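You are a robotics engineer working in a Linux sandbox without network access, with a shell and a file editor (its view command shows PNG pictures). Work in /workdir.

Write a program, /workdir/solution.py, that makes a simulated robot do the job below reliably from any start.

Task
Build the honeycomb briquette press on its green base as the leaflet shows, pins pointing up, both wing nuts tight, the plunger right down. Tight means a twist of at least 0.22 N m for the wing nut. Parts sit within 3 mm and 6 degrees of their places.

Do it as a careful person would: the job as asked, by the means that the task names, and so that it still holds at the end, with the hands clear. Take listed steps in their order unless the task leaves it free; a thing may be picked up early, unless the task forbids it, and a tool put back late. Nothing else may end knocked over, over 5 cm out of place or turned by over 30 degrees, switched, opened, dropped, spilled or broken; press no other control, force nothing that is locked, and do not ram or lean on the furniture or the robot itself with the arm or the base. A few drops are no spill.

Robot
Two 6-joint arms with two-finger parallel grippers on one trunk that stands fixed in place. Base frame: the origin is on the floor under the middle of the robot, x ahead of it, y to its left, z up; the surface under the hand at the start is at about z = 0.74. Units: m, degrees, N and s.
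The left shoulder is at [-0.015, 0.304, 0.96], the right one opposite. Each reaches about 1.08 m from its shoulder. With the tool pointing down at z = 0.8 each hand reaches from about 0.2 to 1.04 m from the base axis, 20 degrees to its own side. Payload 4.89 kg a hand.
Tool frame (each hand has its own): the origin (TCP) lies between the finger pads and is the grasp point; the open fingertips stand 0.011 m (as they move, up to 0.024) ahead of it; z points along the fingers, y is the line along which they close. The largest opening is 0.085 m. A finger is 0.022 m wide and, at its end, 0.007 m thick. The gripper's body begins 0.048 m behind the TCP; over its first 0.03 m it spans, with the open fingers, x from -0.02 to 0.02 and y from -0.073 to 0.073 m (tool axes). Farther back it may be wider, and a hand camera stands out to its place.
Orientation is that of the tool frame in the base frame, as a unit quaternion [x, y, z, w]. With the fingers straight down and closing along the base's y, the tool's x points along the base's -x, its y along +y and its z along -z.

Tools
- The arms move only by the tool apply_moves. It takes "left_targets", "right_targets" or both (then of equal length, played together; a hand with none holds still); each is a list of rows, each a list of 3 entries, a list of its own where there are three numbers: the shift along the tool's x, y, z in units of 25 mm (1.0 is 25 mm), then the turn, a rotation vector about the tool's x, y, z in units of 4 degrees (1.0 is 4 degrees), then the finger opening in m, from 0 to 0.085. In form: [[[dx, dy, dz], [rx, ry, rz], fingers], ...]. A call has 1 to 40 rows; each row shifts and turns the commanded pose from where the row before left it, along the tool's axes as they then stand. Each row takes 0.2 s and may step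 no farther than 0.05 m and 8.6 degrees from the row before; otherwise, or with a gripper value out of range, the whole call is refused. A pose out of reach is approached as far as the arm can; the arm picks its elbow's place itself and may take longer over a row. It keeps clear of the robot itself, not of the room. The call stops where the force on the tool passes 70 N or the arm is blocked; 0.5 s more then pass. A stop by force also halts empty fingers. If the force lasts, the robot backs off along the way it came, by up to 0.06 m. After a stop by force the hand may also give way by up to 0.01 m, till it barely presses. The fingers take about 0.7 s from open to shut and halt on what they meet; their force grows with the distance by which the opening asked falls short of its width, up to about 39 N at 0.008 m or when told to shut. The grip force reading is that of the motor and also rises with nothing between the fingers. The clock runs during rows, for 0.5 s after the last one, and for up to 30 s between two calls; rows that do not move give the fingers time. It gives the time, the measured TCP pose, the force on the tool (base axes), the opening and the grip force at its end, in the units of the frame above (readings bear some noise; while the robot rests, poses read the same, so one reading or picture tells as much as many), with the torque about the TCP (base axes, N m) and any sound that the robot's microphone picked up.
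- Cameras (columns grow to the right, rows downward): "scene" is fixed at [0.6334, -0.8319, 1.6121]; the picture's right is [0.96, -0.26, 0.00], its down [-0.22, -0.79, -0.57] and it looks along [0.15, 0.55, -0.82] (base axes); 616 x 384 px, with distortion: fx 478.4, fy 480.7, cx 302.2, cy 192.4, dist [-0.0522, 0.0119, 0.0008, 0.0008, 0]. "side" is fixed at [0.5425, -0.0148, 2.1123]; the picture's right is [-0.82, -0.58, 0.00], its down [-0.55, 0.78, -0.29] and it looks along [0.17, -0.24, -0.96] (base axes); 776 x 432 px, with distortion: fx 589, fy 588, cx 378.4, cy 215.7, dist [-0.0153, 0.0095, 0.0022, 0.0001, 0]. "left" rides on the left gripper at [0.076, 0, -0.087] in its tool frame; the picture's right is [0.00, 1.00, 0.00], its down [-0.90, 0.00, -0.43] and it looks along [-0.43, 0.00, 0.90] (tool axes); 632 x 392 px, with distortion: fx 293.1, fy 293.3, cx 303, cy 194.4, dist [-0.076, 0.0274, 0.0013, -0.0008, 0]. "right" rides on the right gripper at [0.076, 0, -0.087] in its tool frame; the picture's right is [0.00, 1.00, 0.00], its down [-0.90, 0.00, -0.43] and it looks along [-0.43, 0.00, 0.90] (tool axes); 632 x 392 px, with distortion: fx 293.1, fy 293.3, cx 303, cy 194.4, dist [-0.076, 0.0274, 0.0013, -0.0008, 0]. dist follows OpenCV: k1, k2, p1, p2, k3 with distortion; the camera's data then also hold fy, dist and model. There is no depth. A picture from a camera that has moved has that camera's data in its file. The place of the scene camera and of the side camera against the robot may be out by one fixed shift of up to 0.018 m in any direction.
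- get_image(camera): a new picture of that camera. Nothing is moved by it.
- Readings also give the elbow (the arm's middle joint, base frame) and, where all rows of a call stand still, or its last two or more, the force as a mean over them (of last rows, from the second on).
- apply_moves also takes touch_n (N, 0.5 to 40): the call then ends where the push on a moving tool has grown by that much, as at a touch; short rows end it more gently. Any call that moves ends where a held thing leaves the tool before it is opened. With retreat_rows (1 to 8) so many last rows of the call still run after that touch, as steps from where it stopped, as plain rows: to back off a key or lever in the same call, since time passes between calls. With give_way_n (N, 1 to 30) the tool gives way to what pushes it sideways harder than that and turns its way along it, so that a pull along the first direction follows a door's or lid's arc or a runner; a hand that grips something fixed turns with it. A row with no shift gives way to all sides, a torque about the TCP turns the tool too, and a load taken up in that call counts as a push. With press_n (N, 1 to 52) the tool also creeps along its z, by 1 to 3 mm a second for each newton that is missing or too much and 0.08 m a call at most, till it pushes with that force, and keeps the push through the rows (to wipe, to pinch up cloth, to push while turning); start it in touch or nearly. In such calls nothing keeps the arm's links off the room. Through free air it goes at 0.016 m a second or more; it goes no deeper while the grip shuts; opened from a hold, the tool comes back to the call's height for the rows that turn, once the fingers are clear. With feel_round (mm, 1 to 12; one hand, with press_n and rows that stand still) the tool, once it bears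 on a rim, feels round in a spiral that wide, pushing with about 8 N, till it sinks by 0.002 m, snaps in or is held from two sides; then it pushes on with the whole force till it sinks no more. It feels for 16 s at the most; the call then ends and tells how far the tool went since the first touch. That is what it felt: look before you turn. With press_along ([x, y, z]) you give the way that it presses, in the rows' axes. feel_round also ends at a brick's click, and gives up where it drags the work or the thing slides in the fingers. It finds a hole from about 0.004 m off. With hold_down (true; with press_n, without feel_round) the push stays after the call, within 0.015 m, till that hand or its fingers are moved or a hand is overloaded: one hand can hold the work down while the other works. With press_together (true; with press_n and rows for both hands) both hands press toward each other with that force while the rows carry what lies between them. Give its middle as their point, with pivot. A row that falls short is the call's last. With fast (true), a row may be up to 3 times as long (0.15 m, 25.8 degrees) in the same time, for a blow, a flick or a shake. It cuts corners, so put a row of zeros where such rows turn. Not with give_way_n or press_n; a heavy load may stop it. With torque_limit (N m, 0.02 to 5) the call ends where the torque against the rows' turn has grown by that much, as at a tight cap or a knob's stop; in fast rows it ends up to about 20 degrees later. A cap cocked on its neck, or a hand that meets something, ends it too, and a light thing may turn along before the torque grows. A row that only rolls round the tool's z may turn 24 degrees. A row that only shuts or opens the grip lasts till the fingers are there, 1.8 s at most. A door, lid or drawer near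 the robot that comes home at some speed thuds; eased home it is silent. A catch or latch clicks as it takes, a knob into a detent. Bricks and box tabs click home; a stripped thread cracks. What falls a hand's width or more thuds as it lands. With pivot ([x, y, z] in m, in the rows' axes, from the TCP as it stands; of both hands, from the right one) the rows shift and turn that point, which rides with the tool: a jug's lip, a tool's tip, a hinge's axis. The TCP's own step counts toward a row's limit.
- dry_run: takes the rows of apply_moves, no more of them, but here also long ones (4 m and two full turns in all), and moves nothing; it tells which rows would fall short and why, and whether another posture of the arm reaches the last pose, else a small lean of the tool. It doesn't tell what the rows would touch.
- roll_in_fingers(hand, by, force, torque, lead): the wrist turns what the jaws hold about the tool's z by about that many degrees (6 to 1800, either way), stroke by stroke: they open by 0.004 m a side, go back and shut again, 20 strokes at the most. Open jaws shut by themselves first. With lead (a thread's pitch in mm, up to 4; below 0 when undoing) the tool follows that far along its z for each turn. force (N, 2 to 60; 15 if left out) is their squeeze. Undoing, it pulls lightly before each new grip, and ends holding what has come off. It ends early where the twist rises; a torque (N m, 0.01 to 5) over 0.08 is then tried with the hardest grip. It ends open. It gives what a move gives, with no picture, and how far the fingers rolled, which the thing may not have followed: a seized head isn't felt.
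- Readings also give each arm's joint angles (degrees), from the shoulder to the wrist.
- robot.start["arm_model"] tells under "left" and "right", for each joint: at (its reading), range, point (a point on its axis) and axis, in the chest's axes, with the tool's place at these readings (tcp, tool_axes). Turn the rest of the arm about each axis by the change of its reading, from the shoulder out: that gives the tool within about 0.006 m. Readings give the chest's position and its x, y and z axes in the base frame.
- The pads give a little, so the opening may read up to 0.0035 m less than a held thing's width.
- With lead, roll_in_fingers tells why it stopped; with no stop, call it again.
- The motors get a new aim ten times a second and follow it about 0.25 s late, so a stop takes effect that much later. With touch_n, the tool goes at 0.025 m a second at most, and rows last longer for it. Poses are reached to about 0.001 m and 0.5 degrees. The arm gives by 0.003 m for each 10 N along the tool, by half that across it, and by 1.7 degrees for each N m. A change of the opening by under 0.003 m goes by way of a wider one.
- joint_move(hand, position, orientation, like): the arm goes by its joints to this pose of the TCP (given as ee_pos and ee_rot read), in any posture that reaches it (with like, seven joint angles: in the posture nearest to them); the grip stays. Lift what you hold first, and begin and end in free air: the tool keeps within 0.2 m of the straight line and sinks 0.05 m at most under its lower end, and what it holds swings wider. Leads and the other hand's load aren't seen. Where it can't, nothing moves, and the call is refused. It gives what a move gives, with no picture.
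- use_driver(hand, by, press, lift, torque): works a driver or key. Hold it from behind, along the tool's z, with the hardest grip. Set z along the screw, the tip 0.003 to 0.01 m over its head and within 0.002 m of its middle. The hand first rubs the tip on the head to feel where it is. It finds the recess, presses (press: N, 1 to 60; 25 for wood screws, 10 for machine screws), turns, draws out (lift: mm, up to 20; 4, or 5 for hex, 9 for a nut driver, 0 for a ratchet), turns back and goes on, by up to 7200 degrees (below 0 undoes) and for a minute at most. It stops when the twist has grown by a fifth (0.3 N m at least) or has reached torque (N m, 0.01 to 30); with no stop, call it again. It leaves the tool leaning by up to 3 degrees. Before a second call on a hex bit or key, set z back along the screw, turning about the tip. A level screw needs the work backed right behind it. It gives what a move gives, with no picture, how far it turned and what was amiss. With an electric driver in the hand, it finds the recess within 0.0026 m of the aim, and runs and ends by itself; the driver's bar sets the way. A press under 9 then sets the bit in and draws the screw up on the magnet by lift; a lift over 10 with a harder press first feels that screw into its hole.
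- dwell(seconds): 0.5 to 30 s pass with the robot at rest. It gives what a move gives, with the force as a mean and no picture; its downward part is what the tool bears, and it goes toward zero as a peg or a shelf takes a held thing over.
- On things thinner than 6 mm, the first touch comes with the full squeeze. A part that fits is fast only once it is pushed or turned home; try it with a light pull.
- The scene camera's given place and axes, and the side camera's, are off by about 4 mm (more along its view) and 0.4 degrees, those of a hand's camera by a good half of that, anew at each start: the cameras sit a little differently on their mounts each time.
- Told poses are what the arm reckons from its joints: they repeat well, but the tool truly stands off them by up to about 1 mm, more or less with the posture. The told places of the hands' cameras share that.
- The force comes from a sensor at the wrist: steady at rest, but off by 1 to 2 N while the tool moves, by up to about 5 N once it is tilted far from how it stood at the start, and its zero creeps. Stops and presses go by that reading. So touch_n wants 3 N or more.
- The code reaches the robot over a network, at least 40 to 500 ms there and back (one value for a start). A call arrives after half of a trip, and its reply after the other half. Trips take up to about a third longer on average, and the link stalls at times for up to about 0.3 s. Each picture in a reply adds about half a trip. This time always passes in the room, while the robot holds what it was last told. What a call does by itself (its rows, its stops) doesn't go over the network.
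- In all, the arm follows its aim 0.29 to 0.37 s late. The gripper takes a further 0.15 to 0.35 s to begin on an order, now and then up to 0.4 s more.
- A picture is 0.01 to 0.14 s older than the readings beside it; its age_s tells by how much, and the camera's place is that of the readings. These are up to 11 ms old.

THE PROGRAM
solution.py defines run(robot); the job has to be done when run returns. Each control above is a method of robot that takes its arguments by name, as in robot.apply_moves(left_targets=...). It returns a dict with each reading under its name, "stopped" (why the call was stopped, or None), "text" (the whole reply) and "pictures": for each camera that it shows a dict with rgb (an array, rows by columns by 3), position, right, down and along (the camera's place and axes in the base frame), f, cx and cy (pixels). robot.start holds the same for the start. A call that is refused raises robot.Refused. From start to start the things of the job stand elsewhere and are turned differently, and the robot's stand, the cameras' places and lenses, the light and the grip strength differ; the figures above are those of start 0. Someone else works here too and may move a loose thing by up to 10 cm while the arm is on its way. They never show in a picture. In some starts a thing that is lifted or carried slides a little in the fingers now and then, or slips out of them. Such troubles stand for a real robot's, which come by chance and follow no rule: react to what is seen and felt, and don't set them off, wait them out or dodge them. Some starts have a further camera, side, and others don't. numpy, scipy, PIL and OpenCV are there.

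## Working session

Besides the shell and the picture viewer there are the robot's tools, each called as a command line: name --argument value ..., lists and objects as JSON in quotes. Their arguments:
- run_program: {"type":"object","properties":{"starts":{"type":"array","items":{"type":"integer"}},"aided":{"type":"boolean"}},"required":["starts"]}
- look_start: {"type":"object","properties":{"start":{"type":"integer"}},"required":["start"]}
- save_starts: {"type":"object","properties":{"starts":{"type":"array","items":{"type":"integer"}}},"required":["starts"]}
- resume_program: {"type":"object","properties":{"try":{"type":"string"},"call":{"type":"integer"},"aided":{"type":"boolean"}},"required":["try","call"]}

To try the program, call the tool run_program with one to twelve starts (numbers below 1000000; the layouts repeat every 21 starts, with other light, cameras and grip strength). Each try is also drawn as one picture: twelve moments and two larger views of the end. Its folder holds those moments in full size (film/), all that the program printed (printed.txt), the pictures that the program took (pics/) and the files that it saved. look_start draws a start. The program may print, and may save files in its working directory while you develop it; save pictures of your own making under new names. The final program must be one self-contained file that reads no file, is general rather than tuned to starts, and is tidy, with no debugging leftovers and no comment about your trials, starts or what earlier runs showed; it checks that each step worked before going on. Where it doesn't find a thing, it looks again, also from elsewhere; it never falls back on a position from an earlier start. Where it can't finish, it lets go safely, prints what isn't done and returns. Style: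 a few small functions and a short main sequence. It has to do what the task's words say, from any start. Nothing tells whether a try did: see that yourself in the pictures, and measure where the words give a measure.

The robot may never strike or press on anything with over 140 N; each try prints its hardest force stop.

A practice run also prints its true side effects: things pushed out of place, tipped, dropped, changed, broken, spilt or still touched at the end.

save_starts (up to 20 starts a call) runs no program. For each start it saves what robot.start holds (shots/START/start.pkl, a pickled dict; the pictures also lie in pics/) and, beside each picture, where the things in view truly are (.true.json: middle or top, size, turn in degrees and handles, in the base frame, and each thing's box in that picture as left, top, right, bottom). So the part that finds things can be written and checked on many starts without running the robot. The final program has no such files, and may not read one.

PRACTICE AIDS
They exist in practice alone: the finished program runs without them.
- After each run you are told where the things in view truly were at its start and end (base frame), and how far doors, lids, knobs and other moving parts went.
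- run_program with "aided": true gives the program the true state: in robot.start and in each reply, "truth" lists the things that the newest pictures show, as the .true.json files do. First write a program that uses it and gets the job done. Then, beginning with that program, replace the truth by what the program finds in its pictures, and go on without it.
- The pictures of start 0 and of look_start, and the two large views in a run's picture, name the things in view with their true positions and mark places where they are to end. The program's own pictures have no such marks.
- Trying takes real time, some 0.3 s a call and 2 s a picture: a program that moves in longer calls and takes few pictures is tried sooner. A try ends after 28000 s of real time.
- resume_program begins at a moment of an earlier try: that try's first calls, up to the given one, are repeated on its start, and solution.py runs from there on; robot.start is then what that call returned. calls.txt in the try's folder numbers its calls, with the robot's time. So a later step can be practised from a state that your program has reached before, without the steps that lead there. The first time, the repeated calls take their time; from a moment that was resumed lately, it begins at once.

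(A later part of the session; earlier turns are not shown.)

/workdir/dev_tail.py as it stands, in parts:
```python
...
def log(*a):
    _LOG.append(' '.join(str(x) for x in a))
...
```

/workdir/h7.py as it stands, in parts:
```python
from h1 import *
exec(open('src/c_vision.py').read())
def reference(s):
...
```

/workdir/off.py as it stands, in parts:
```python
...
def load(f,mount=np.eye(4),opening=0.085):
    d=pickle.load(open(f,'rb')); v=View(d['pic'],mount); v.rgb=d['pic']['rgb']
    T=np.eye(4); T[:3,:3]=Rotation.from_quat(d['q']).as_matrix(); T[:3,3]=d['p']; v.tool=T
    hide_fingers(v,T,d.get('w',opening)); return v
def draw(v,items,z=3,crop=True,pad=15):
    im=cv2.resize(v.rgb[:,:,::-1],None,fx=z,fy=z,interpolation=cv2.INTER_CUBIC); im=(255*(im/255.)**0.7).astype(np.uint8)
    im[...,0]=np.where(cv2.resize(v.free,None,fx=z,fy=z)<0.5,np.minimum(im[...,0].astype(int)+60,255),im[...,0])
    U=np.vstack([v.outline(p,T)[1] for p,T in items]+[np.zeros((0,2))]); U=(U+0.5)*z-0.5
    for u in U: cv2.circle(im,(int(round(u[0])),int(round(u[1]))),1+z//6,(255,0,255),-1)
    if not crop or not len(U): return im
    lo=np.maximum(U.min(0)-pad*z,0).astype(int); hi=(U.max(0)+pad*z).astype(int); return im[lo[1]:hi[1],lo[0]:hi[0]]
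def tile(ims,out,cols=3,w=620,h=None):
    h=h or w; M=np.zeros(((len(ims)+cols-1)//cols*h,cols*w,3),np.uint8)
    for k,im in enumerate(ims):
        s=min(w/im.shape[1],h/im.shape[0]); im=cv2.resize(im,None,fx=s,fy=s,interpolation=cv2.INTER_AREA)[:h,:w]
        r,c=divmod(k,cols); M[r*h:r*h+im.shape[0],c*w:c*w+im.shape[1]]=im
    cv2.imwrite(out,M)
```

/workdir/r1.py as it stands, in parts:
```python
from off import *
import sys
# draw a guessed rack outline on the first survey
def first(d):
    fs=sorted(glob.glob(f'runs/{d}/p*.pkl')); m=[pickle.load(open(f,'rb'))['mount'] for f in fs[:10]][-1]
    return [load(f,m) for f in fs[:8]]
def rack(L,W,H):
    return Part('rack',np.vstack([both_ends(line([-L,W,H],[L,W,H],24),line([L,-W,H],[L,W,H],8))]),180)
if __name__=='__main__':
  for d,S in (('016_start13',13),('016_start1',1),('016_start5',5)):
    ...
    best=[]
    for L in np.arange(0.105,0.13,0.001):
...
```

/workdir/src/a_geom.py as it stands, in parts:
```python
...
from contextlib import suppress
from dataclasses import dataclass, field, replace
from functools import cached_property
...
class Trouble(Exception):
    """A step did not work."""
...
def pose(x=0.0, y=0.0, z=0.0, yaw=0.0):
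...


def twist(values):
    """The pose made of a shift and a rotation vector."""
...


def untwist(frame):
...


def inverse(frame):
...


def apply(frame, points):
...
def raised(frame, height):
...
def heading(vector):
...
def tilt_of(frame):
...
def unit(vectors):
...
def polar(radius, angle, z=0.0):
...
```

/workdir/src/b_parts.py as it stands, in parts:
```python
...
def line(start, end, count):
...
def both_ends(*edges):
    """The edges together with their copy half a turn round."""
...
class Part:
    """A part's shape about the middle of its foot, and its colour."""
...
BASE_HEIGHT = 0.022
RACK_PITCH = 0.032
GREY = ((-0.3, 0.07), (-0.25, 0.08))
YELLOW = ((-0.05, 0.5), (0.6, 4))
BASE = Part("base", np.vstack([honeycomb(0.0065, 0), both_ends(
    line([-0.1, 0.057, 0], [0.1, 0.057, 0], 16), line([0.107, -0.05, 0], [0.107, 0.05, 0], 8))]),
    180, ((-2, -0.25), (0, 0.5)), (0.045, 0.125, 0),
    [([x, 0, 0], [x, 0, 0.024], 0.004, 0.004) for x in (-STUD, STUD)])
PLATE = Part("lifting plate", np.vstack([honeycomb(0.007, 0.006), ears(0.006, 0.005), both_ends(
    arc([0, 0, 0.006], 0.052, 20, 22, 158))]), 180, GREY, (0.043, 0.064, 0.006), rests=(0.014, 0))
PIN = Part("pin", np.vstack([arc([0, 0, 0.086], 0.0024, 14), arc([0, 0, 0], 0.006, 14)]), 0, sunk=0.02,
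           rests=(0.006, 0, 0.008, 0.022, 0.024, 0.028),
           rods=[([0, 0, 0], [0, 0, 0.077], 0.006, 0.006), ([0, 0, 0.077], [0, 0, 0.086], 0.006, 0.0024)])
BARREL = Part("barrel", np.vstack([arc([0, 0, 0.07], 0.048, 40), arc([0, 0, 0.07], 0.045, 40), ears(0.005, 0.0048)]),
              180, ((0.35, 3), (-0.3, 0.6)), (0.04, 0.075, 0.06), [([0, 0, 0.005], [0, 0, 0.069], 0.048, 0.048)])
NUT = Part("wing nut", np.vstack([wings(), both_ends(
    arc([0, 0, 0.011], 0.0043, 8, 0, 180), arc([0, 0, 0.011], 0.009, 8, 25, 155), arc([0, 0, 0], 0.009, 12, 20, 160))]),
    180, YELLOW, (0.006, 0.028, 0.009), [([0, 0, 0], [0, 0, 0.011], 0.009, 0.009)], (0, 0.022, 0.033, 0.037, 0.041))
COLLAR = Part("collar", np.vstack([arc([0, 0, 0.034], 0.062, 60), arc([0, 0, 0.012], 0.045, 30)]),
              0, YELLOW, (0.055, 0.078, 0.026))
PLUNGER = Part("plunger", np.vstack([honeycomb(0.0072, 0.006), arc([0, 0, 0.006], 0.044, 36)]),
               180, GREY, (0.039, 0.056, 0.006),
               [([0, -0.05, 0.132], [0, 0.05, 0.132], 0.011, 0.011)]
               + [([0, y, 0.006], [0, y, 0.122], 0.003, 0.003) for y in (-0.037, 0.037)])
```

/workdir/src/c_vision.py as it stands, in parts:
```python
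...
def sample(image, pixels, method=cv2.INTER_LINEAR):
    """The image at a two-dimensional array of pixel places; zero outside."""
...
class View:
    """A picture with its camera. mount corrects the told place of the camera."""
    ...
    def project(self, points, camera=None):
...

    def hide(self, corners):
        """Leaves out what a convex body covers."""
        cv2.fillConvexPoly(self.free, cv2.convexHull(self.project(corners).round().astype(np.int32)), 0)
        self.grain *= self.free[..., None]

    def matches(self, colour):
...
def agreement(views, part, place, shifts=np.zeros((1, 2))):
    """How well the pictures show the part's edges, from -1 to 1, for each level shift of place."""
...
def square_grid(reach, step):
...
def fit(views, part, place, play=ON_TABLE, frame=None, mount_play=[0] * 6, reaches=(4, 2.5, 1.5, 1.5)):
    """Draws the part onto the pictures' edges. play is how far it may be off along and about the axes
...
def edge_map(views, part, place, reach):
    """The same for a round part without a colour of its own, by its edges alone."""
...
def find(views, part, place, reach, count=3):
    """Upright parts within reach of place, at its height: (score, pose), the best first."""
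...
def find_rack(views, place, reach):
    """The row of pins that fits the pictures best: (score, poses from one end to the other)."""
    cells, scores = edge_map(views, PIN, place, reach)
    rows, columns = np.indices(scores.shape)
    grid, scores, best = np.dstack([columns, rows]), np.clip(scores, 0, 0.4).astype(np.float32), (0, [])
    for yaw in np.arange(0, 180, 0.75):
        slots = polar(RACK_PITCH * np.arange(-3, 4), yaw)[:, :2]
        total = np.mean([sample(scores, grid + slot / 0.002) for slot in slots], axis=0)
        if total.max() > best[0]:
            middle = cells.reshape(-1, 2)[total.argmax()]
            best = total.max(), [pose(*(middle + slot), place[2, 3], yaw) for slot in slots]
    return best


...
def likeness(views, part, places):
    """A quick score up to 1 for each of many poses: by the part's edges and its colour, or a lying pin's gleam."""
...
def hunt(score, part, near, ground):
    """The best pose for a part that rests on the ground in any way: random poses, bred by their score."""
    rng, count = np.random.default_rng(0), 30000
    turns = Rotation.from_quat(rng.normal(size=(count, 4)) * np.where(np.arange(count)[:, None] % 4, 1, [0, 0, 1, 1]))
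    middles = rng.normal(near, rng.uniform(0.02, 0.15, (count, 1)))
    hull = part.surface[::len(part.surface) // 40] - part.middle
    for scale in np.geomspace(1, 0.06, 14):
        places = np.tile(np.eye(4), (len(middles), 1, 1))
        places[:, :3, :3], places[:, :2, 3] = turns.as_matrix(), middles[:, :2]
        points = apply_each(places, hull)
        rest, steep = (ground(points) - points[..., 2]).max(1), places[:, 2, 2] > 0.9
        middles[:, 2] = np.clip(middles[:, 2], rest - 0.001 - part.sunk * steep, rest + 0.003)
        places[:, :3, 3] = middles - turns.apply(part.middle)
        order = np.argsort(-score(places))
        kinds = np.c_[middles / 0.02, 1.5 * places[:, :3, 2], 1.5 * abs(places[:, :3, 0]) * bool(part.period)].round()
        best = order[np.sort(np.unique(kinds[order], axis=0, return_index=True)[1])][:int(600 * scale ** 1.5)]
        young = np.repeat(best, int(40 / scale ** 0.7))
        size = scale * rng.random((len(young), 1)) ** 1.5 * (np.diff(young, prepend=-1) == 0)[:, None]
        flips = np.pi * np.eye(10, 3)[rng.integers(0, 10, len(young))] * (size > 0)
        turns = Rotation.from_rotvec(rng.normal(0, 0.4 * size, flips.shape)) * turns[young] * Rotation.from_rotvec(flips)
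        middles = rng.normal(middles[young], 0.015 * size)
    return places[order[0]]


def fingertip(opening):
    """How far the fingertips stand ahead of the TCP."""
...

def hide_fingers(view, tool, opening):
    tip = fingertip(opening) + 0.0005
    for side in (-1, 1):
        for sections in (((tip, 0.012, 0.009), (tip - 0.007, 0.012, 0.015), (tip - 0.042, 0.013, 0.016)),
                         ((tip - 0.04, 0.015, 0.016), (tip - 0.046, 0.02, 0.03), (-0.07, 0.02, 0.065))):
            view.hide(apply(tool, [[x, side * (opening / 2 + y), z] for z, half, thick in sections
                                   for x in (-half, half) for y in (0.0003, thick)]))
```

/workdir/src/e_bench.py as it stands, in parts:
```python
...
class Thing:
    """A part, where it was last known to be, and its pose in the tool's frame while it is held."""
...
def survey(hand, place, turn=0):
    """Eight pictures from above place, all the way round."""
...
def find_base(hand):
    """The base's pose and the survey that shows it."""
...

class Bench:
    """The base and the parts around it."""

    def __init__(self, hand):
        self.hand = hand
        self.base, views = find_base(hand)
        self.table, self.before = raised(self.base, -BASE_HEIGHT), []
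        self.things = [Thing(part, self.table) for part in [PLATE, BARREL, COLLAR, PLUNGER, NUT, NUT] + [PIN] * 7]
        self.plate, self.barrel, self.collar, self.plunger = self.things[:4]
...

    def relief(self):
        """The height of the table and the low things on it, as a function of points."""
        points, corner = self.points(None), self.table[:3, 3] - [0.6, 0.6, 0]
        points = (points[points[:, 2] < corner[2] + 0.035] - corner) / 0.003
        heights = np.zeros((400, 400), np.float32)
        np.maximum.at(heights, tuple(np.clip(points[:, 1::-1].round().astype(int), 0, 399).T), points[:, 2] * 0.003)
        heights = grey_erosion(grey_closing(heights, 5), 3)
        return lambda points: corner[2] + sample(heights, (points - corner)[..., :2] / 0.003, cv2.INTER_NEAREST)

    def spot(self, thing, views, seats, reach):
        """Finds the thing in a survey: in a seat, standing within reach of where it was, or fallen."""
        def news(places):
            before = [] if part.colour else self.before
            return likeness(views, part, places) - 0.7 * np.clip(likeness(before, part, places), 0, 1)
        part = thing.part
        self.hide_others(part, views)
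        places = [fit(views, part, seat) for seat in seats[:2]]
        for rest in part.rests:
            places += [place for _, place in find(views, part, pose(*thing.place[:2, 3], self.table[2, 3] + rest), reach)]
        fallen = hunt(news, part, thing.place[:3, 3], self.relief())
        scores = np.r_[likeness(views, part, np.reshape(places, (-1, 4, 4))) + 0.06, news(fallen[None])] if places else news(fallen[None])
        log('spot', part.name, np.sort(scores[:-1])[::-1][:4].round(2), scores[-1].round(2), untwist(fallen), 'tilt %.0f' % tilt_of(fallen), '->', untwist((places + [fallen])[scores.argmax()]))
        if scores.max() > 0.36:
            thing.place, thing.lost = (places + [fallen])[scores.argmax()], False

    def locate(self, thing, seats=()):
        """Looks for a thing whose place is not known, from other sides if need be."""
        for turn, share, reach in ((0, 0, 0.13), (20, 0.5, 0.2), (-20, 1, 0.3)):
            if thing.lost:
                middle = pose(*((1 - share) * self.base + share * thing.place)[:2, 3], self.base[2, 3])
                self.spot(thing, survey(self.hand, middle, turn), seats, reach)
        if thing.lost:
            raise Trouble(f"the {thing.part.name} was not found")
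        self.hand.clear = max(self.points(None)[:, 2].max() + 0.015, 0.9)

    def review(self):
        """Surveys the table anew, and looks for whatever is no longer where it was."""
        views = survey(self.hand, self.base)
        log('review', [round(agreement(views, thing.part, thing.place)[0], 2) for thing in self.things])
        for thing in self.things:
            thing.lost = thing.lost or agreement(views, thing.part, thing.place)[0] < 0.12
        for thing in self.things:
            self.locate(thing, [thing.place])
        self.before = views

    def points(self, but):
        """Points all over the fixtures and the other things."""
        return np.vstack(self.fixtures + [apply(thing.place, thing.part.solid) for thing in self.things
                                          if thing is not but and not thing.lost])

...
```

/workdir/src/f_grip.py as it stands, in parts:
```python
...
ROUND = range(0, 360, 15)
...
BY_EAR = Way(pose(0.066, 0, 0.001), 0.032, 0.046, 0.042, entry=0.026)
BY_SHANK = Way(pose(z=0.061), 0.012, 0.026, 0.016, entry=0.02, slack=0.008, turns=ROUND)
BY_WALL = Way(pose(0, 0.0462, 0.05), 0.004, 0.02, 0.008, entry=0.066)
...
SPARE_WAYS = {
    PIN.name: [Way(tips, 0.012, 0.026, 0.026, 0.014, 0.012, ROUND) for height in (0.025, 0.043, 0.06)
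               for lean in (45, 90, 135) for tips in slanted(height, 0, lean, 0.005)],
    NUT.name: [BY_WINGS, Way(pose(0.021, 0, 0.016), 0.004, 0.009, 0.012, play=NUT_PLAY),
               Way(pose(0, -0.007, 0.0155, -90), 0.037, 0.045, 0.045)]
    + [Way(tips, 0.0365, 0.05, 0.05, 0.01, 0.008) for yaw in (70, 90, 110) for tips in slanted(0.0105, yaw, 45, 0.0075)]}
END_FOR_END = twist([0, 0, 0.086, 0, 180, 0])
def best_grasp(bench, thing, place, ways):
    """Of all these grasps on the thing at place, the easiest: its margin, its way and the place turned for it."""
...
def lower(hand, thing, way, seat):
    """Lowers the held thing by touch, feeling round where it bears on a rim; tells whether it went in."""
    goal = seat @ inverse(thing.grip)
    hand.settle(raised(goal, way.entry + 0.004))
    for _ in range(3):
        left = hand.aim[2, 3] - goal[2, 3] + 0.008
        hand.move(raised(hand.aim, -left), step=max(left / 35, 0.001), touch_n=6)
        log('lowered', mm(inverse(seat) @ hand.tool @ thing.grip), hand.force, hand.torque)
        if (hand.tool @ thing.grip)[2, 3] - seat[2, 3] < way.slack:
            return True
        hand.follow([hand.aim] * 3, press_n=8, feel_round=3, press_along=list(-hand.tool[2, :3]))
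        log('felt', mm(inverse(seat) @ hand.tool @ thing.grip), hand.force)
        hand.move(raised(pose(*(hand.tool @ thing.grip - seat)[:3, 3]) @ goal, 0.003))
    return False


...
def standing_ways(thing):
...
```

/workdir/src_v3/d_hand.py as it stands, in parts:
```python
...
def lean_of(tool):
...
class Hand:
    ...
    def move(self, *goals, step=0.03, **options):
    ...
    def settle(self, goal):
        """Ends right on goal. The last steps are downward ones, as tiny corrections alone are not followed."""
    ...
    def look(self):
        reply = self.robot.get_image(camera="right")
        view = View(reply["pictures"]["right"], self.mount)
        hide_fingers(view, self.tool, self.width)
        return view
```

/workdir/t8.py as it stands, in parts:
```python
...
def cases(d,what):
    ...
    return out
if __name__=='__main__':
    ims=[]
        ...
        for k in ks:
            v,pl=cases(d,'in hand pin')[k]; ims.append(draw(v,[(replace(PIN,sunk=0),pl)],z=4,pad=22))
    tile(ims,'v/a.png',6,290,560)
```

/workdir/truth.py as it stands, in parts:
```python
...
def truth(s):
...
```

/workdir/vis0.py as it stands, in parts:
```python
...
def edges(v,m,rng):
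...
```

```bash
cd /workdir && cat > r2.py <<'E'
from off import *
from r1 import first,rack
import sys
R=rack(0.112,0.024,0.024)
ENDS=Part('e',both_ends(line([0.112,-0.024,0.024],[0.112,0.024,0.024],12)),180)
for d in sys.argv[1:]:
    S=int(d.split('start')[1]); V=first(d); T=truth(S); P=np.array([t['centre'] for t in T if t['name']=='core pin']); P=P[P[:,0].argsort()]
    pl=pose(*(P[0]+P[-1])[:2]/2,0.74,heading(P[-1]-P[0]))
    for p,n in ((BARREL,'red press barrel'),(COLLAR,'yellow filling collar'),(PLUNGER,'black plunger'),(NUT,'wing nut')):
        for t in T:
            if t['name']==n:
                for v in V: v.hide(apply(pose(*t['centre'][:2],0.74,t['yaw']),np.vstack([p.surface*[1.05,1.05,s] for s in (0,1)])))
    G=square_grid(0.002,0.001).reshape(-1,2)
    print(d,len(P),'pins',np.array([agreement(V,PIN,pl@pose(0.032*k,0,0.006),G).max() for k in range(-4,5)]).round(2),
      'ends',np.array([agreement(V,ENDS,pl@pose(0.032*k),G).max() for k in (-1,0,1)]).round(2),'all',np.array([agreement(V,R,pl@pose(0.032*k),G).max() for k in (-1,0,1)]).round(2))
E
python3 r2.py 014_start{0,1,5,7,13,17} 015_start{2,3,4,8,9,13} 016_start{1,5,13}
```

```text
014_start0 7 pins [ 0.11  0.51  0.65  0.64  0.61  0.57  0.53  0.43 -0.06] ends [-0.06  0.46 -0.2 ] all [0.34 0.48 0.31]
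014_start1 7 pins [ 0.    0.68  0.61  0.59  0.54  0.5   0.47  0.41 -0.04] ends [-0.09  0.36 -0.15] all [0.28 0.4  0.25]
014_start5 7 pins [ 0.01  0.58  0.51  0.52  0.46  0.42  0.39  0.29 -0.01] ends [-0.07  0.34 -0.13] all [0.43 0.53 0.38]
014_start7 7 pins [-0.01  0.64  0.63  0.62  0.59  0.59  0.49  0.45 -0.03] ends [-0.12  0.46 -0.21] all [0.35 0.48 0.32]
014_start13 7 pins [0.12 0.18 0.08 0.06 0.1  0.12 0.1  0.07 0.04] ends [-0.02  0.07  0.06] all [0.14 0.15 0.16]
014_start17 7 pins [ 0.14  0.61  0.58  0.57  0.45  0.41  0.34  0.36 -0.  ] ends [-0.08  0.43 -0.02] all [0.29 0.46 0.32]
015_start2 7 pins [0.09 0.61 0.64 0.6  0.55 0.5  0.43 0.36 0.07] ends [-0.09  0.56 -0.11] all [0.34 0.51 0.29]
015_start3 7 pins [-0.    0.64  0.62  0.6   0.58  0.48  0.44  0.39 -0.05] ends [-0.1   0.33 -0.23] all [0.29 0.41 0.27]
015_start4 7 pins [-0.    0.64  0.61  0.57  0.54  0.5   0.47  0.43  0.  ] ends [-0.1   0.37 -0.16] all [0.29 0.43 0.29]
015_start8 7 pins [-0.    0.62  0.6   0.53  0.51  0.47  0.43  0.39 -0.  ] ends [-0.12  0.29 -0.27] all [0.3  0.39 0.26]
015_start9 7 pins [0.07 0.6  0.62 0.57 0.54 0.49 0.44 0.41 0.04] ends [-0.03  0.5  -0.17] all [0.36 0.49 0.28]
015_start13 7 pins [0.08 0.63 0.5  0.42 0.41 0.43 0.43 0.39 0.02] ends [-0.1   0.42  0.13] all [0.35 0.5  0.4 ]
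016_start1 7 pins [ 0.06  0.68  0.63  0.6   0.56  0.5   0.47  0.43 -0.04] ends [-0.12  0.35 -0.14] all [0.28 0.4  0.25]
016_start5 7 pins [-0.02  0.57  0.52  0.51  0.47  0.43  0.38  0.31 -0.01] ends [-0.09  0.36 -0.11] all [0.42 0.53 0.37]
016_start13 7 pins [0.06 0.65 0.51 0.42 0.41 0.42 0.42 0.4  0.03] ends [-0.08  0.42  0.15] all [0.35 0.5  0.4 ]
```

```bash
cd /workdir && cat > r3.py <<'E'
from t8 import *
TIP=replace(PIN,sunk=0.072,edges=PIN.edges[:14])
def prof(v,pl,part):
    return np.array([agreement([v],part,raised(pl,-s),square_grid(0.001,0.0005).reshape(-1,2)).max() for s in np.arange(-0.002,0.021,0.002)])
if __name__=='__main__':
  for d in ('016_start13','016_start5','016_start1','015_start2','015_start9'):
    for v,pl in cases(d,'in hand pin'):
        print(d,prof(v,pl,TIP).round(2))
  ims=[]
  for k,s in ((4,0),(4,0.01),(3,0),(0,0)):
    v,pl=cases('016_start13','in hand pin')[k]; ims.append(draw(v,[(replace(PIN,sunk=0),raised(pl,-s))],z=6,pad=22))
  tile(ims,'v/a.png',4,400,800)
E
python3 r3.py
```

```text
016_start13 [0.41 0.42 0.26 0.28 0.3  0.24 0.23 0.17 0.18 0.16 0.12 0.15]
016_start13 [0.22 0.47 0.48 0.13 0.15 0.15 0.13 0.12 0.1  0.14 0.14 0.18]
016_start13 [0.24 0.41 0.39 0.36 0.35 0.32 0.2  0.19 0.18 0.16 0.17 0.16]
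016_start13 [0.3  0.5  0.48 0.16 0.19 0.2  0.21 0.18 0.19 0.2  0.13 0.15]
016_start13 [0.18 0.15 0.29 0.38 0.32 0.22 0.24 0.23 0.31 0.34 0.33 0.15]
016_start5 [0.42 0.44 0.27 0.39 0.4  0.23 0.17 0.17 0.14 0.15 0.19 0.21]
016_start5 [0.39 0.43 0.19 0.14 0.16 0.16 0.15 0.1  0.12 0.13 0.11 0.17]
016_start5 [0.19 0.51 0.51 0.19 0.19 0.23 0.23 0.2  0.17 0.17 0.17 0.19]
016_start5 [0.36 0.44 0.2  0.32 0.33 0.18 0.17 0.18 0.16 0.16 0.13 0.18]
016_start5 [0.52 0.53 0.2  0.14 0.15 0.18 0.14 0.17 0.17 0.15 0.17 0.21]
016_start5 [0.41 0.37 0.28 0.35 0.32 0.19 0.21 0.21 0.11 0.12 0.17 0.19]
016_start5 [0.5  0.51 0.28 0.22 0.23 0.22 0.18 0.19 0.18 0.18 0.14 0.15]
016_start1 [0.27 0.43 0.29 0.32 0.32 0.22 0.22 0.13 0.19 0.17 0.16 0.2 ]
016_start1 [0.33 0.48 0.33 0.16 0.18 0.15 0.13 0.16 0.17 0.15 0.14 0.13]
016_start1 [0.29 0.6  0.49 0.16 0.17 0.15 0.14 0.11 0.14 0.16 0.15 0.21]
015_start2 [0.12 0.42 0.42 0.2  0.37 0.37 0.27 0.23 0.23 0.25 0.21 0.18]
015_start2 [0.28 0.54 0.52 0.11 0.2  0.22 0.2  0.14 0.13 0.21 0.2  0.14]
015_start2 [0.09 0.4  0.53 0.47 0.12 0.19 0.22 0.23 0.17 0.17 0.17 0.16]
015_start2 [0.35 0.52 0.44 0.4  0.39 0.32 0.22 0.19 0.19 0.17 0.18 0.23]
015_start9 [0.27 0.59 0.56 0.13 0.21 0.2  0.15 0.11 0.15 0.2  0.2  0.18]
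015_start9 [0.28 0.42 0.39 0.27 0.33 0.31 0.18 0.13 0.14 0.14 0.16 0.16]
015_start9 [0.3  0.37 0.23 0.31 0.32 0.24 0.16 0.14 0.15 0.15 0.13 0.16]
```

View /workdir/v/a.png

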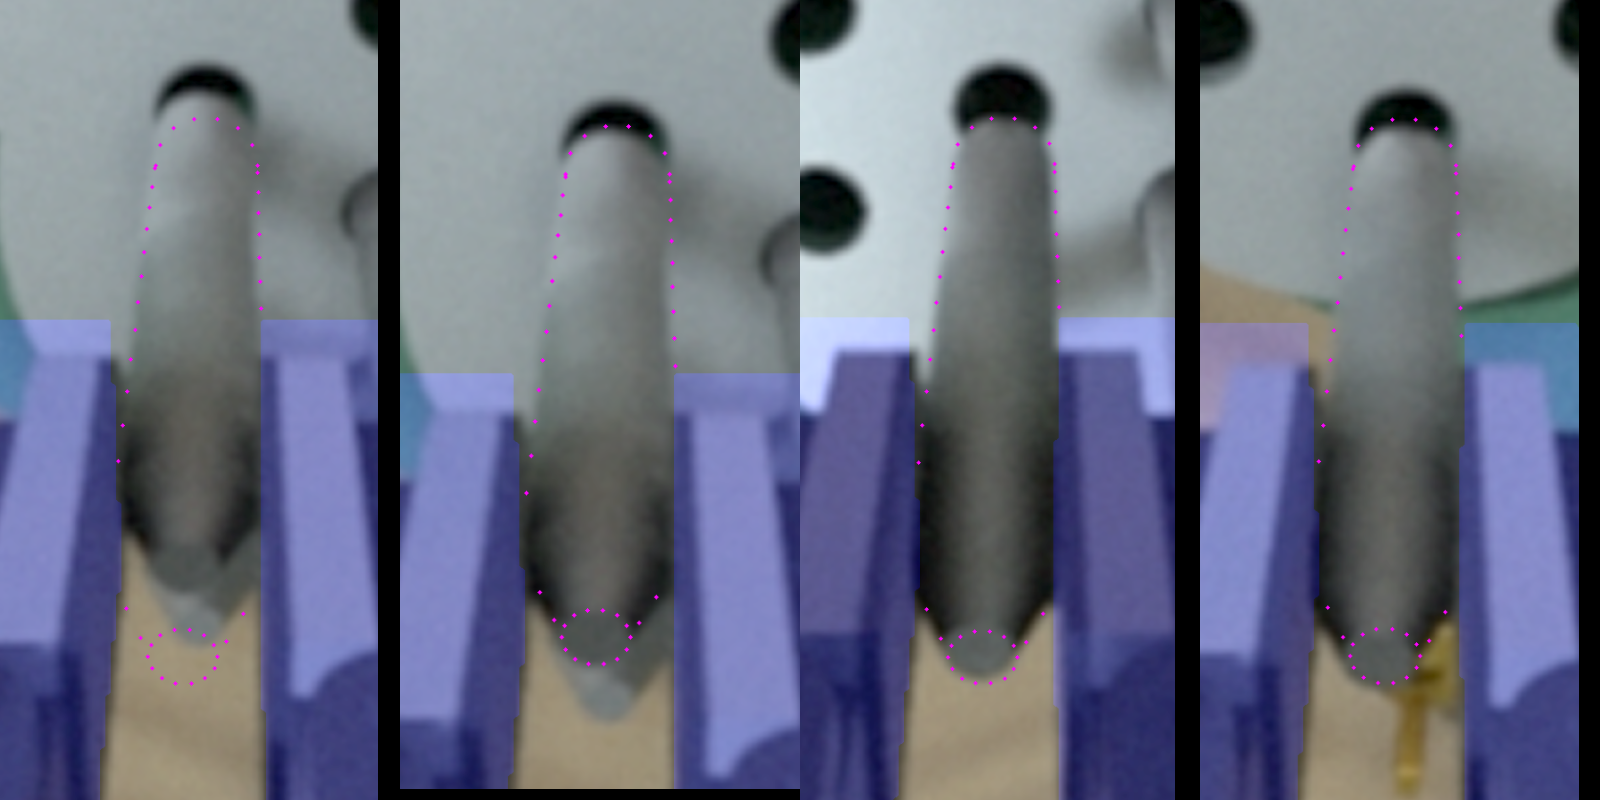

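```bash
cd /workdir && cp -r src src_v4 && python3 - <<'E'
import re
def sub(f,a,b):
    s=open(f).read(); assert s.count(a)==1,(f,a,s.count(a)); open(f,'w').write(s.replace(a,b))
sub('src/a_geom.py','from dataclasses import','from copy import copy\nfrom dataclasses import')
sub('src/b_parts.py','''BARREL = Part(''','''RACK = Part("pin block", both_ends(line([-0.112, 0.024, 0.024], [0.112, 0.024, 0.024], 24),
                                   line([0.112, -0.024, 0.024], [0.112, 0.024, 0.024], 6)), 180)
BARREL = Part(''')
sub('src/b_parts.py','RACK_PITCH = 0.032\n','SLOTS = 0.032 * np.arange(-3, 4)                # along the pin block\n')
sub('src/c_vision.py','''    def hide(self, corners):
        """Leaves out what a convex body covers."""
        cv2.fillConvexPoly(self.free, cv2.convexHull(self.project(corners).round().astype(np.int32)), 0)
        self.grain *= self.free[..., None]
''','''    def without(self, bodies):
        """The view with all left out that these convex bodies cover."""
        view = copy(self)
        view.free = self.free.copy()
        for corners in bodies:
            cv2.fillConvexPoly(view.free, cv2.convexHull(self.project(corners).round().astype(np.int32)), 0)
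        view.grain = self.grain * view.free[..., None]
        return view
''')
sub('src/c_vision.py','''    """The row of pins that fits the pictures best: (score, poses from one end to the other)."""
    cells, scores = edge_map(views, PIN, place, reach)
    rows, columns = np.indices(scores.shape)
    grid, scores, best = np.dstack([columns, rows]), np.clip(scores, 0, 0.4).astype(np.float32), (0, [])
    for yaw in np.arange(0, 180, 0.75):
        slots = polar(RACK_PITCH * np.arange(-3, 4), yaw)[:, :2]
        total = np.mean([sample(scores, grid + slot / 0.002) for slot in slots], axis=0)
        if total.max() > best[0]:
            middle = cells.reshape(-1, 2)[total.argmax()]
            best = total.max(), [pose(*(middle + slot), place[2, 3], yaw) for slot in slots]
    return best
''','''    """The pin block within reach of place, by its row of pins: (score, pose)."""
    cells, scores = edge_map(views, PIN, raised(place, PIN.rests[0]), reach)
    rows, columns = np.indices(scores.shape)
    grid, scores, best = np.dstack([columns, rows]), np.clip(scores, 0, 0.4).astype(np.float32), (0, place)
    for yaw in np.arange(0, 180, 0.75):
        total = np.mean([sample(scores, grid + slot[:2] / 0.002) for slot in polar(SLOTS, yaw)], axis=0)
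        if total.max() > best[0]:
            best = total.max(), pose(*cells.reshape(-1, 2)[total.argmax()], place[2, 3], yaw)
    return best
''')
sub('src/c_vision.py','''        order = np.argsort(-score(places))
''','''        order = np.argsort(4 * np.minimum(middles[:, 2] - ground(middles[:, None])[:, 0], 0.014) - score(places))
''')
s=open('src/c_vision.py').read()
i=s.index('def hide_fingers')
s=s[:i]+'''def finger_bodies(tool, opening):
    tip = fingertip(opening) + 0.0005
    return [apply(tool, [[x, side * (opening / 2 + y), z] for z, half, thick in sections
                         for x in (-half, half) for y in (0.0003, thick)]) for side in (-1, 1)
            for sections in (((tip, 0.012, 0.009), (tip - 0.007, 0.012, 0.015), (tip - 0.042, 0.013, 0.016)),
                             ((tip - 0.04, 0.015, 0.016), (tip - 0.046, 0.02, 0.03), (-0.07, 0.02, 0.065)))]
'''
open('src/c_vision.py','w').write(s)
sub('src/d_hand.py','''        view = View(reply["pictures"]["right"], self.mount)
        hide_fingers(view, self.tool, self.width)
        return view
''','''        return View(reply["pictures"]["right"], self.mount).without(finger_bodies(self.tool, self.width))
''')
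sub('off.py',"hide_fingers(v,T,d.get('w',opening)); return v","return v.without(finger_bodies(T,d.get('w',opening)))")
s=open('src/e_bench.py').read()
i=s.index('class Bench'); j=s.index('    def relief'); k=s.index('    def spot'); l=s.index('    def points')
s=s[:i]+'''def leaving_out(views, things):
    bodies = [apply(thing.place, np.vstack([thing.part.surface * [1.05, 1.05, share] for share in (0, 1)]))
              for thing in things if not thing.lost]
    return [view.without(bodies) for view in views]


class Bench:
    """The base and the parts around it."""

    def __init__(self, hand):
        self.hand = hand
        self.base, views = find_base(hand)
        self.table = raised(self.base, -BASE_HEIGHT)
        self.things = [Thing(part, self.table) for part in [PLATE, BARREL, COLLAR, PLUNGER, NUT, NUT] + [PIN] * 7]
        self.plate, self.barrel, self.collar, self.plunger = self.things[:4]
        self.nuts, self.pins = self.things[4:6], self.things[6:]
        self.fixtures = [apply(self.base, BASE.solid)]
        for thing in self.things[:6]:
            level = raised(self.table, thing.part.rests[0])
            for score, place in find(self.only(thing.part, views), thing.part, level, 0.36, 8)[:1]:
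                log('spot', thing.part.name, score, untwist(place))
                thing.place, thing.lost = place, score < 0.47
        if not self.plate.lost:
            self.fixtures.append(apply(raised(self.plate.place, -0.006), PLATE.solid))
        score, rack = find_rack(self.only(PIN, views), self.table, 0.33)
        log('rack', score, untwist(rack))
        if score > 0.2:
            self.fixtures.append(apply(rack, RACK.solid))
            for pin, slot in zip(self.pins, SLOTS):
                pin.place, pin.lost = fit(views, PIN, rack @ pose(slot, 0, PIN.rests[0])), False
        self.before = views, [copy(thing) for thing in self.things]

    def only(self, part, views):
        """The views without the known things that could be taken for this part."""
        return leaving_out(views, [other for other in self.things
                                   if other.part.colour == part.colour or part is PIN and other.part is not PLATE])

'''+s[j:k]+'''    def spot(self, thing, views, seats, reach):
        """The thing's likeliest pose in a survey, with its score: in a seat, standing within reach of where
        it was, or fallen. Whatever else looked like it in the survey before counts against a pose."""
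        def score(places):
            return likeness(views, part, places) - 0.7 * np.clip(likeness(before, part, places), 0, 1)
        part, (before, things) = thing.part, self.before
        views, before = self.only(part, views), leaving_out(before, [other for other in things if other.part is part])
        places = [hunt(score, part, thing.place[:3, 3], self.relief())] + [fit(views, part, seat) for seat in seats[:2]]
        for rest in part.rests:
            level = pose(*thing.place[:2, 3], self.table[2, 3] + rest)
            places += [place for _, place in find(views, part, level, reach)]
        scores = score(np.array(places)) + 0.1 * (np.arange(len(places)) > 0)
        log('spot', part.name, np.sort(scores[1:])[::-1][:4].round(2), scores[0].round(2), untwist(places[0]), 'tilt %.0f' % tilt_of(places[0]), '->', untwist(places[scores.argmax()]))
        return scores.max(), places[scores.argmax()]

    def locate(self, thing, seats=()):
        """Looks for a thing whose place is not known: from over the base, and in doubt from nearer to it."""
        guess = self.base
        for turn, reach, least in ((0, 0.13, 0.6), (20, 0.13, 0.42), (-20, 0.3, 0.42), (0, 0.3, 0.36)):
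            if not thing.lost:
                break
            way = (guess - self.base)[:3, 3] * [1, 1, 0]
            views = survey(self.hand, pose(*unit(way) * min(np.linalg.norm(way), 0.11)) @ self.base, turn)
            score, place = self.spot(thing, views, seats, reach)
            guess = place if score > 0.3 else thing.place
            if score > least:
                thing.place, thing.lost = place, False
        if thing.lost:
            raise Trouble(f"the {thing.part.name} was not found")
        self.hand.clear = max(self.points(None)[:, 2].max() + 0.015, 0.9)

    def review(self):
        """Surveys the table anew, and looks for whatever is no longer where it was."""
        views = survey(self.hand, self.base)
        log('review', np.round([agreement(views, thing.part, thing.place)[0] for thing in self.things], 2))
        for thing in self.things:
            thing.lost = thing.lost or agreement(views, thing.part, thing.place)[0] < 0.15
        for thing in self.things:
            self.locate(thing, [thing.place])
        self.before = views, [copy(thing) for thing in self.things]

'''+s[l:]
open('src/e_bench.py','w').write(s)
sub('src/f_grip.py','entry=0.02, slack=0.008, turns=ROUND)','entry=0.02, slack=0.013, turns=ROUND,\n               play=(0.0005, 0.001, 0.0005, 1, 0.2, 0))')
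sub('src/f_grip.py','''    hand.settle(raised(goal, way.entry + 0.004))
    for _ in range(3):
        left = hand.aim[2, 3] - goal[2, 3] + 0.008
        hand.move(raised(hand.aim, -left), step=max(left / 35, 0.001), touch_n=6)
''','''    free = all(hand.move(raised(goal, way.entry + gap), step=0.002, touch_n=6) for gap in (0.012, 0.008, 0.004))
    for _ in range(3):
        left = hand.aim[2, 3] - goal[2, 3] + 0.008
        if free:
            hand.move(raised(hand.aim, -left), step=max(left / 35, 0.001), touch_n=6)
''')
sub('src/f_grip.py','''        hand.move(raised(pose(*(hand.tool @ thing.grip - seat)[:3, 3]) @ goal, 0.003))
''','''        free = hand.move(raised(pose(*(hand.tool @ thing.grip - seat)[:3, 3]) @ goal, 0.003))
''')
E
cat h1.py | head -40; ls v/hunt*
```

```text
from t12 import *
from scipy.ndimage import grey_closing, grey_erosion
TRUE={2:dict(pin=[(0.759,-0.238,0.761),(0.765,-0.284,0.783),(0.801,-0.379,0.774)],nut=[(0.9,-0.389,0.752),(0.838,-0.503,0.748)]),
3:dict(pin=[(0.764,-0.262,0.746),(0.811,-0.362,0.774),(0.87,-0.443,0.746),(0.667,-0.327,0.746)],nut=[(0.817,-0.52,0.748),(0.884,-0.322,0.78)]),
4:dict(pin=[(0.785,-0.378,0.811),(0.738,-0.338,0.783),(0.71,-0.386,0.746)],nut=[(0.901,-0.356,0.774),(0.77,-0.466,0.77)]),
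8:dict(pin=[(0.705,-0.206,0.789),(0.604,-0.329,0.789),(0.789,-0.415,0.774),(0.675,-0.368,0.783)],nut=[(0.855,-0.368,0.774),(0.729,-0.449,0.776)]),
9:dict(pin=[(0.767,-0.208,0.807),(0.763,-0.28,0.783),(0.804,-0.357,0.811),(0.735,-0.331,0.746)],nut=[(0.96,-0.341,0.753),(0.846,-0.443,0.752)]),
13:dict(pin=[(0.785,-0.233,0.789),(0.806,-0.373,0.774),(0.92,-0.388,0.746),(0.8,-0.405,0.801),(0.699,-0.33,0.783)],nut=[(0.794,-0.455,0.774),(0.937,-0.387,0.758)])}
PARTS={p.name:p for p in (PLATE,PIN,BARREL,NUT,COLLAR,PLUNGER)}
def probes(part,count=24):
    rows=[np.c_[part.edges,np.zeros(len(part.edges))][::max(len(part.edges)//count,1)]] if part.colour else []
    for s,e,a,b in part.rods:
        n=1+int(np.linalg.norm(np.subtract(e,s))/0.014)
        r=a+(b-a)*(np.arange(n)+.5)/n
        rows+= [np.c_[line(s,e,n),k*r] for k in (-1,1)]
    return np.vstack(rows)
def rate(views,part,R,t,mid):
    pr=probes(part); 
    P=np.einsum('nij,mj->nmi',R,pr[:,:3]-mid)+t[:,None]; A=np.einsum('nij,mj->nmi',R,pr[:,3:6])
    core=part.solid[::len(part.solid)//12]-mid; C=np.einsum('nij,mj->nmi',R,core)+t[:,None]
    tot=0;seen=0;col=0;cs=0
    for v in views:
        Q=P+unit(np.cross(A,v.camera[:3,3]-P))*pr[:,6:]
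        px=v.project(Q); al=unit(v.project(Q+1e-3*A)-px)
        g=sample(v.grain,px)
        tot=tot-(g[...,0]*(al[...,0]**2-al[...,1]**2)+2*g[...,1]*al[...,0]*al[...,1]).mean(1); seen=seen+sample(v.free,px).mean(1)
        if part.colour:
            px=v.project(C); col=col+sample(v.col,px).mean(1); cs=cs+sample(v.free,px).mean(1)
    return tot/(seen+0.15*len(views))+col/(cs+0.15*len(views))
def relief(points,table):
    H=np.zeros((300,300),np.float32); o=table[:2,3]-0.45
    p=points[points[:,2]<table[2,3]+0.03]; c=np.clip(((p[:,:2]-o)/0.003).round().astype(int),0,299)
    np.maximum.at(H,(c[:,1],c[:,0]),p[:,2]-table[2,3])
    H=grey_erosion(grey_closing(H,5),3)
    return lambda P: table[2,3]+sample(H,(P[...,:2]-o)/0.003,cv2.INTER_NEAREST)
def hunt(views,part,near,spread,ground,seed=0,N=30000,rounds=12):
    rng=np.random.default_rng(seed); mid=part.surface.mean(0); hull=part.surface[::len(part.surface)//40]-mid
    for v in views: v.col=v.matches(part.colour) if part.colour else None
    turns=Rotation.random(N,random_state=seed); t=near+rng.normal(0,spread,(N,3)); t[:,2]=0
    keepR=None
v/hunt_13_1.pkl
v/hunt_13_2.pkl
v/hunt_2_0.pkl
v/hunt_2_2.pkl
v/hunt_3_0.pkl
v/hunt_3_1.pkl
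v/hunt_3_2.pkl
v/hunt_3_3.pkl
v/hunt_4_2.pkl
v/hunt_8_2.pkl
v/hunt_9_3.pkl
```

```bash
cd /workdir && cat t12.py | head -30; cat > p1.py <<'E'
# plan-only: grasps on the lying pins of the drop experiment
import pickle,glob,sys,time
for f in sorted(glob.glob('/workdir/src/*.py')): exec(compile(open(f).read(),f,'exec'))
np.set_printoptions(precision=3,suppress=True,linewidth=170)
from truth import truth
log=lambda *a: None
PARTS={p.name:p for p in (PLATE,PIN,BARREL,NUT,COLLAR,PLUNGER)}
def bench_of(S):
    st=pickle.load(open(f'runs/015_start{S}/state1.pkl','rb')); b=Bench.__new__(Bench); b.base=st['base']; b.table=raised(b.base,-0.022)
    P=np.array([t['centre'] for t in truth(S) if t['name']=='core pin']); P=P[P[:,0].argsort()]
    b.rack=pose(*(P[0]+P[-1])[:2]/2,b.table[2,3],heading(P[-1]-P[0]))
    b.fixtures=st['fixtures'][:2]+[apply(b.rack,RACK.solid)]
    b.things=[Thing(PARTS[n],p,d is not None) for n,p,l,d in st['things']]
    return b
if __name__=='__main__':
  for f in sorted(glob.glob('v/hunt_*')):
    S=int(f.split('_')[1]); b=bench_of(S); pl=pickle.load(open(f,'rb'))
    pl=pl if isinstance(pl,np.ndarray) else pl[0]
    out=[]
    for end in (np.eye(4),END_FOR_END):
        th=Thing(PIN,pl@end,False); t=time.time()
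        for ways in (standing_ways(th),SPARE_WAYS['pin']):
            m,w,p=best_grasp(b,th,th.place,ways); out.append('%5.1f lean %2.0f'%(m*1e3,lean_of(p@w.grasp)))
    print(f,apply(inverse(b.base)@pl,PIN.middle),'tilt %.0f'%tilt_of(pl),out,'%.1fs'%(time.time()-t))
E
python3 p1.py
```

```text
from off import *
import sys
for f in sorted(glob.glob('/workdir/src/[d-g]_*.py')): exec(compile(open(f).read(),f,'exec'))
def scene(s):
    d=f'runs/015_start{s}'; fs=sorted(glob.glob(d+'/p*.pkl'))[-8:]
    return [load(f,pickle.load(open(f,'rb'))['mount']) for f in fs], pickle.load(open(d+'/state1.pkl','rb'))
if __name__=='__main__':
    V,S=scene(sys.argv[1])
    ims=[(255*(V[k].rgb[:,:,::-1]/255.)**0.8).astype(np.uint8) for k in (0,1,3,4)]
    tile([cv2.resize(i,None,fx=2,fy=2,interpolation=cv2.INTER_CUBIC) for i in ims],'v/a.png',2,948,588)
v/hunt_13_1.pkl [-0.006  0.008  0.014] tilt 96 ['-133.5 lean 51', '  0.4 lean  6', '-15.1 lean 41', '  0.3 lean  6'] 0.3s
v/hunt_13_2.pkl [ 0.062 -0.088 -0.016] tilt 90 [' -2.5 lean 46', ' -0.9 lean  5', '-11.7 lean 50', ' -0.9 lean  5'] 0.2s
v/hunt_2_0.pkl [ 0.058  0.134 -0.002] tilt 107 ['-133.3 lean 62', ' 15.0 lean 18', ' 11.5 lean 29', ' 15.0 lean 18'] 0.5s
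v/hunt_2_2.pkl [-0.013  0.008  0.012] tilt 91 ['  0.5 lean 47', '  0.5 lean 47', ' -9.8 lean 51', '  0.5 lean 47'] 0.5s
v/hunt_3_0.pkl [ 0.043  0.113 -0.014] tilt 87 [' -1.3 lean 44', ' 13.6 lean  4', '-111.8 lean 49', ' 13.6 lean  4'] 0.3s
v/hunt_3_1.pkl [0.005 0.012 0.012] tilt 89 ['-11.9 lean 47', ' -0.3 lean 46', '  0.2 lean 46', '  0.2 lean 46'] 0.4s
v/hunt_3_2.pkl [-0.011 -0.09  -0.016] tilt 93 ['-34.6 lean 52', ' -1.1 lean  7', '-13.4 lean 42', ' -1.1 lean  7'] 0.3s
v/hunt_3_3.pkl [-0.073  0.134 -0.009] tilt 80 [' -2.9 lean 37', ' -2.9 lean 37', '-111.4 lean 55', ' -2.9 lean 37'] 0.3s
v/hunt_4_2.pkl [-0.081  0.066 -0.016] tilt 88 [' -8.1 lean 43', ' -7.4 lean 31', ' -8.5 lean 49', ' -7.3 lean 31'] 0.4s
v/hunt_8_2.pkl [ 0.001 -0.011  0.012] tilt 89 [' -8.9 lean 47', ' -3.4 lean 46', ' -4.1 lean 46', ' -4.1 lean 46'] 0.4s
v/hunt_9_3.pkl [-0.026  0.084 -0.013] tilt 87 [' -9.2 lean 43', ' -7.2 lean 25', '-10.4 lean 52', ' -7.2 lean 25'] 0.4s
```

```bash
cd /workdir && cat > r4.py <<'E'
from t8 import *
END_FOR_END = twist([0, 0, 0.086, 0, 180, 0])
C=[c for c in cases('016_start13','relook pin') if tilt_of(c[1])>40]
ims=[]
for v,pl in C:
    row=[]
    for end in (np.eye(4),END_FOR_END):
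        ps=[fit([v],PIN,pl@pose(z=s)@end,[0.003,0.003,0.001,1,1,3]) for s in np.arange(-0.009,0.01,0.003)]
        sc=[agreement([v],PIN,p)[0] for p in ps]; row.append((max(sc),ps[np.argmax(sc)]))
    print('%.2f %.2f'%(row[0][0],row[1][0]),apply(pl,PIN.middle),apply(row[0][1],PIN.middle),tilt_of(row[0][1]).round())
    ims.append(draw(v,[(PIN,row[0][1])],z=3,pad=25))
tile(ims,'v/a.png',9,210,520)
E
python3 r4.py
```

```text
0.55 0.35 [ 0.6937 -0.3195  0.7464] [ 0.6939 -0.3191  0.7462] 87.0
0.25 0.32 [ 0.6944 -0.3203  0.7492] [ 0.7021 -0.3142  0.7484] 92.0
0.52 0.37 [ 0.6949 -0.3208  0.75  ] [ 0.702  -0.3167  0.7494] 93.0
0.42 0.27 [ 0.6946 -0.3203  0.7496] [ 0.7013 -0.3147  0.7488] 97.0
0.41 0.39 [ 0.6941 -0.3197  0.7477] [ 0.6933 -0.3209  0.7477] 87.0
0.43 0.31 [ 0.695  -0.3206  0.7507] [ 0.6947 -0.3204  0.7506] 93.0
0.50 0.40 [ 0.6938 -0.3202  0.7481] [ 0.6941 -0.3199  0.7481] 91.0
0.27 0.33 [ 0.6944 -0.32    0.7487] [ 0.703  -0.3139  0.7476] 93.0
0.42 0.35 [ 0.6936 -0.3198  0.7475] [ 0.694  -0.3198  0.7476] 91.0
```

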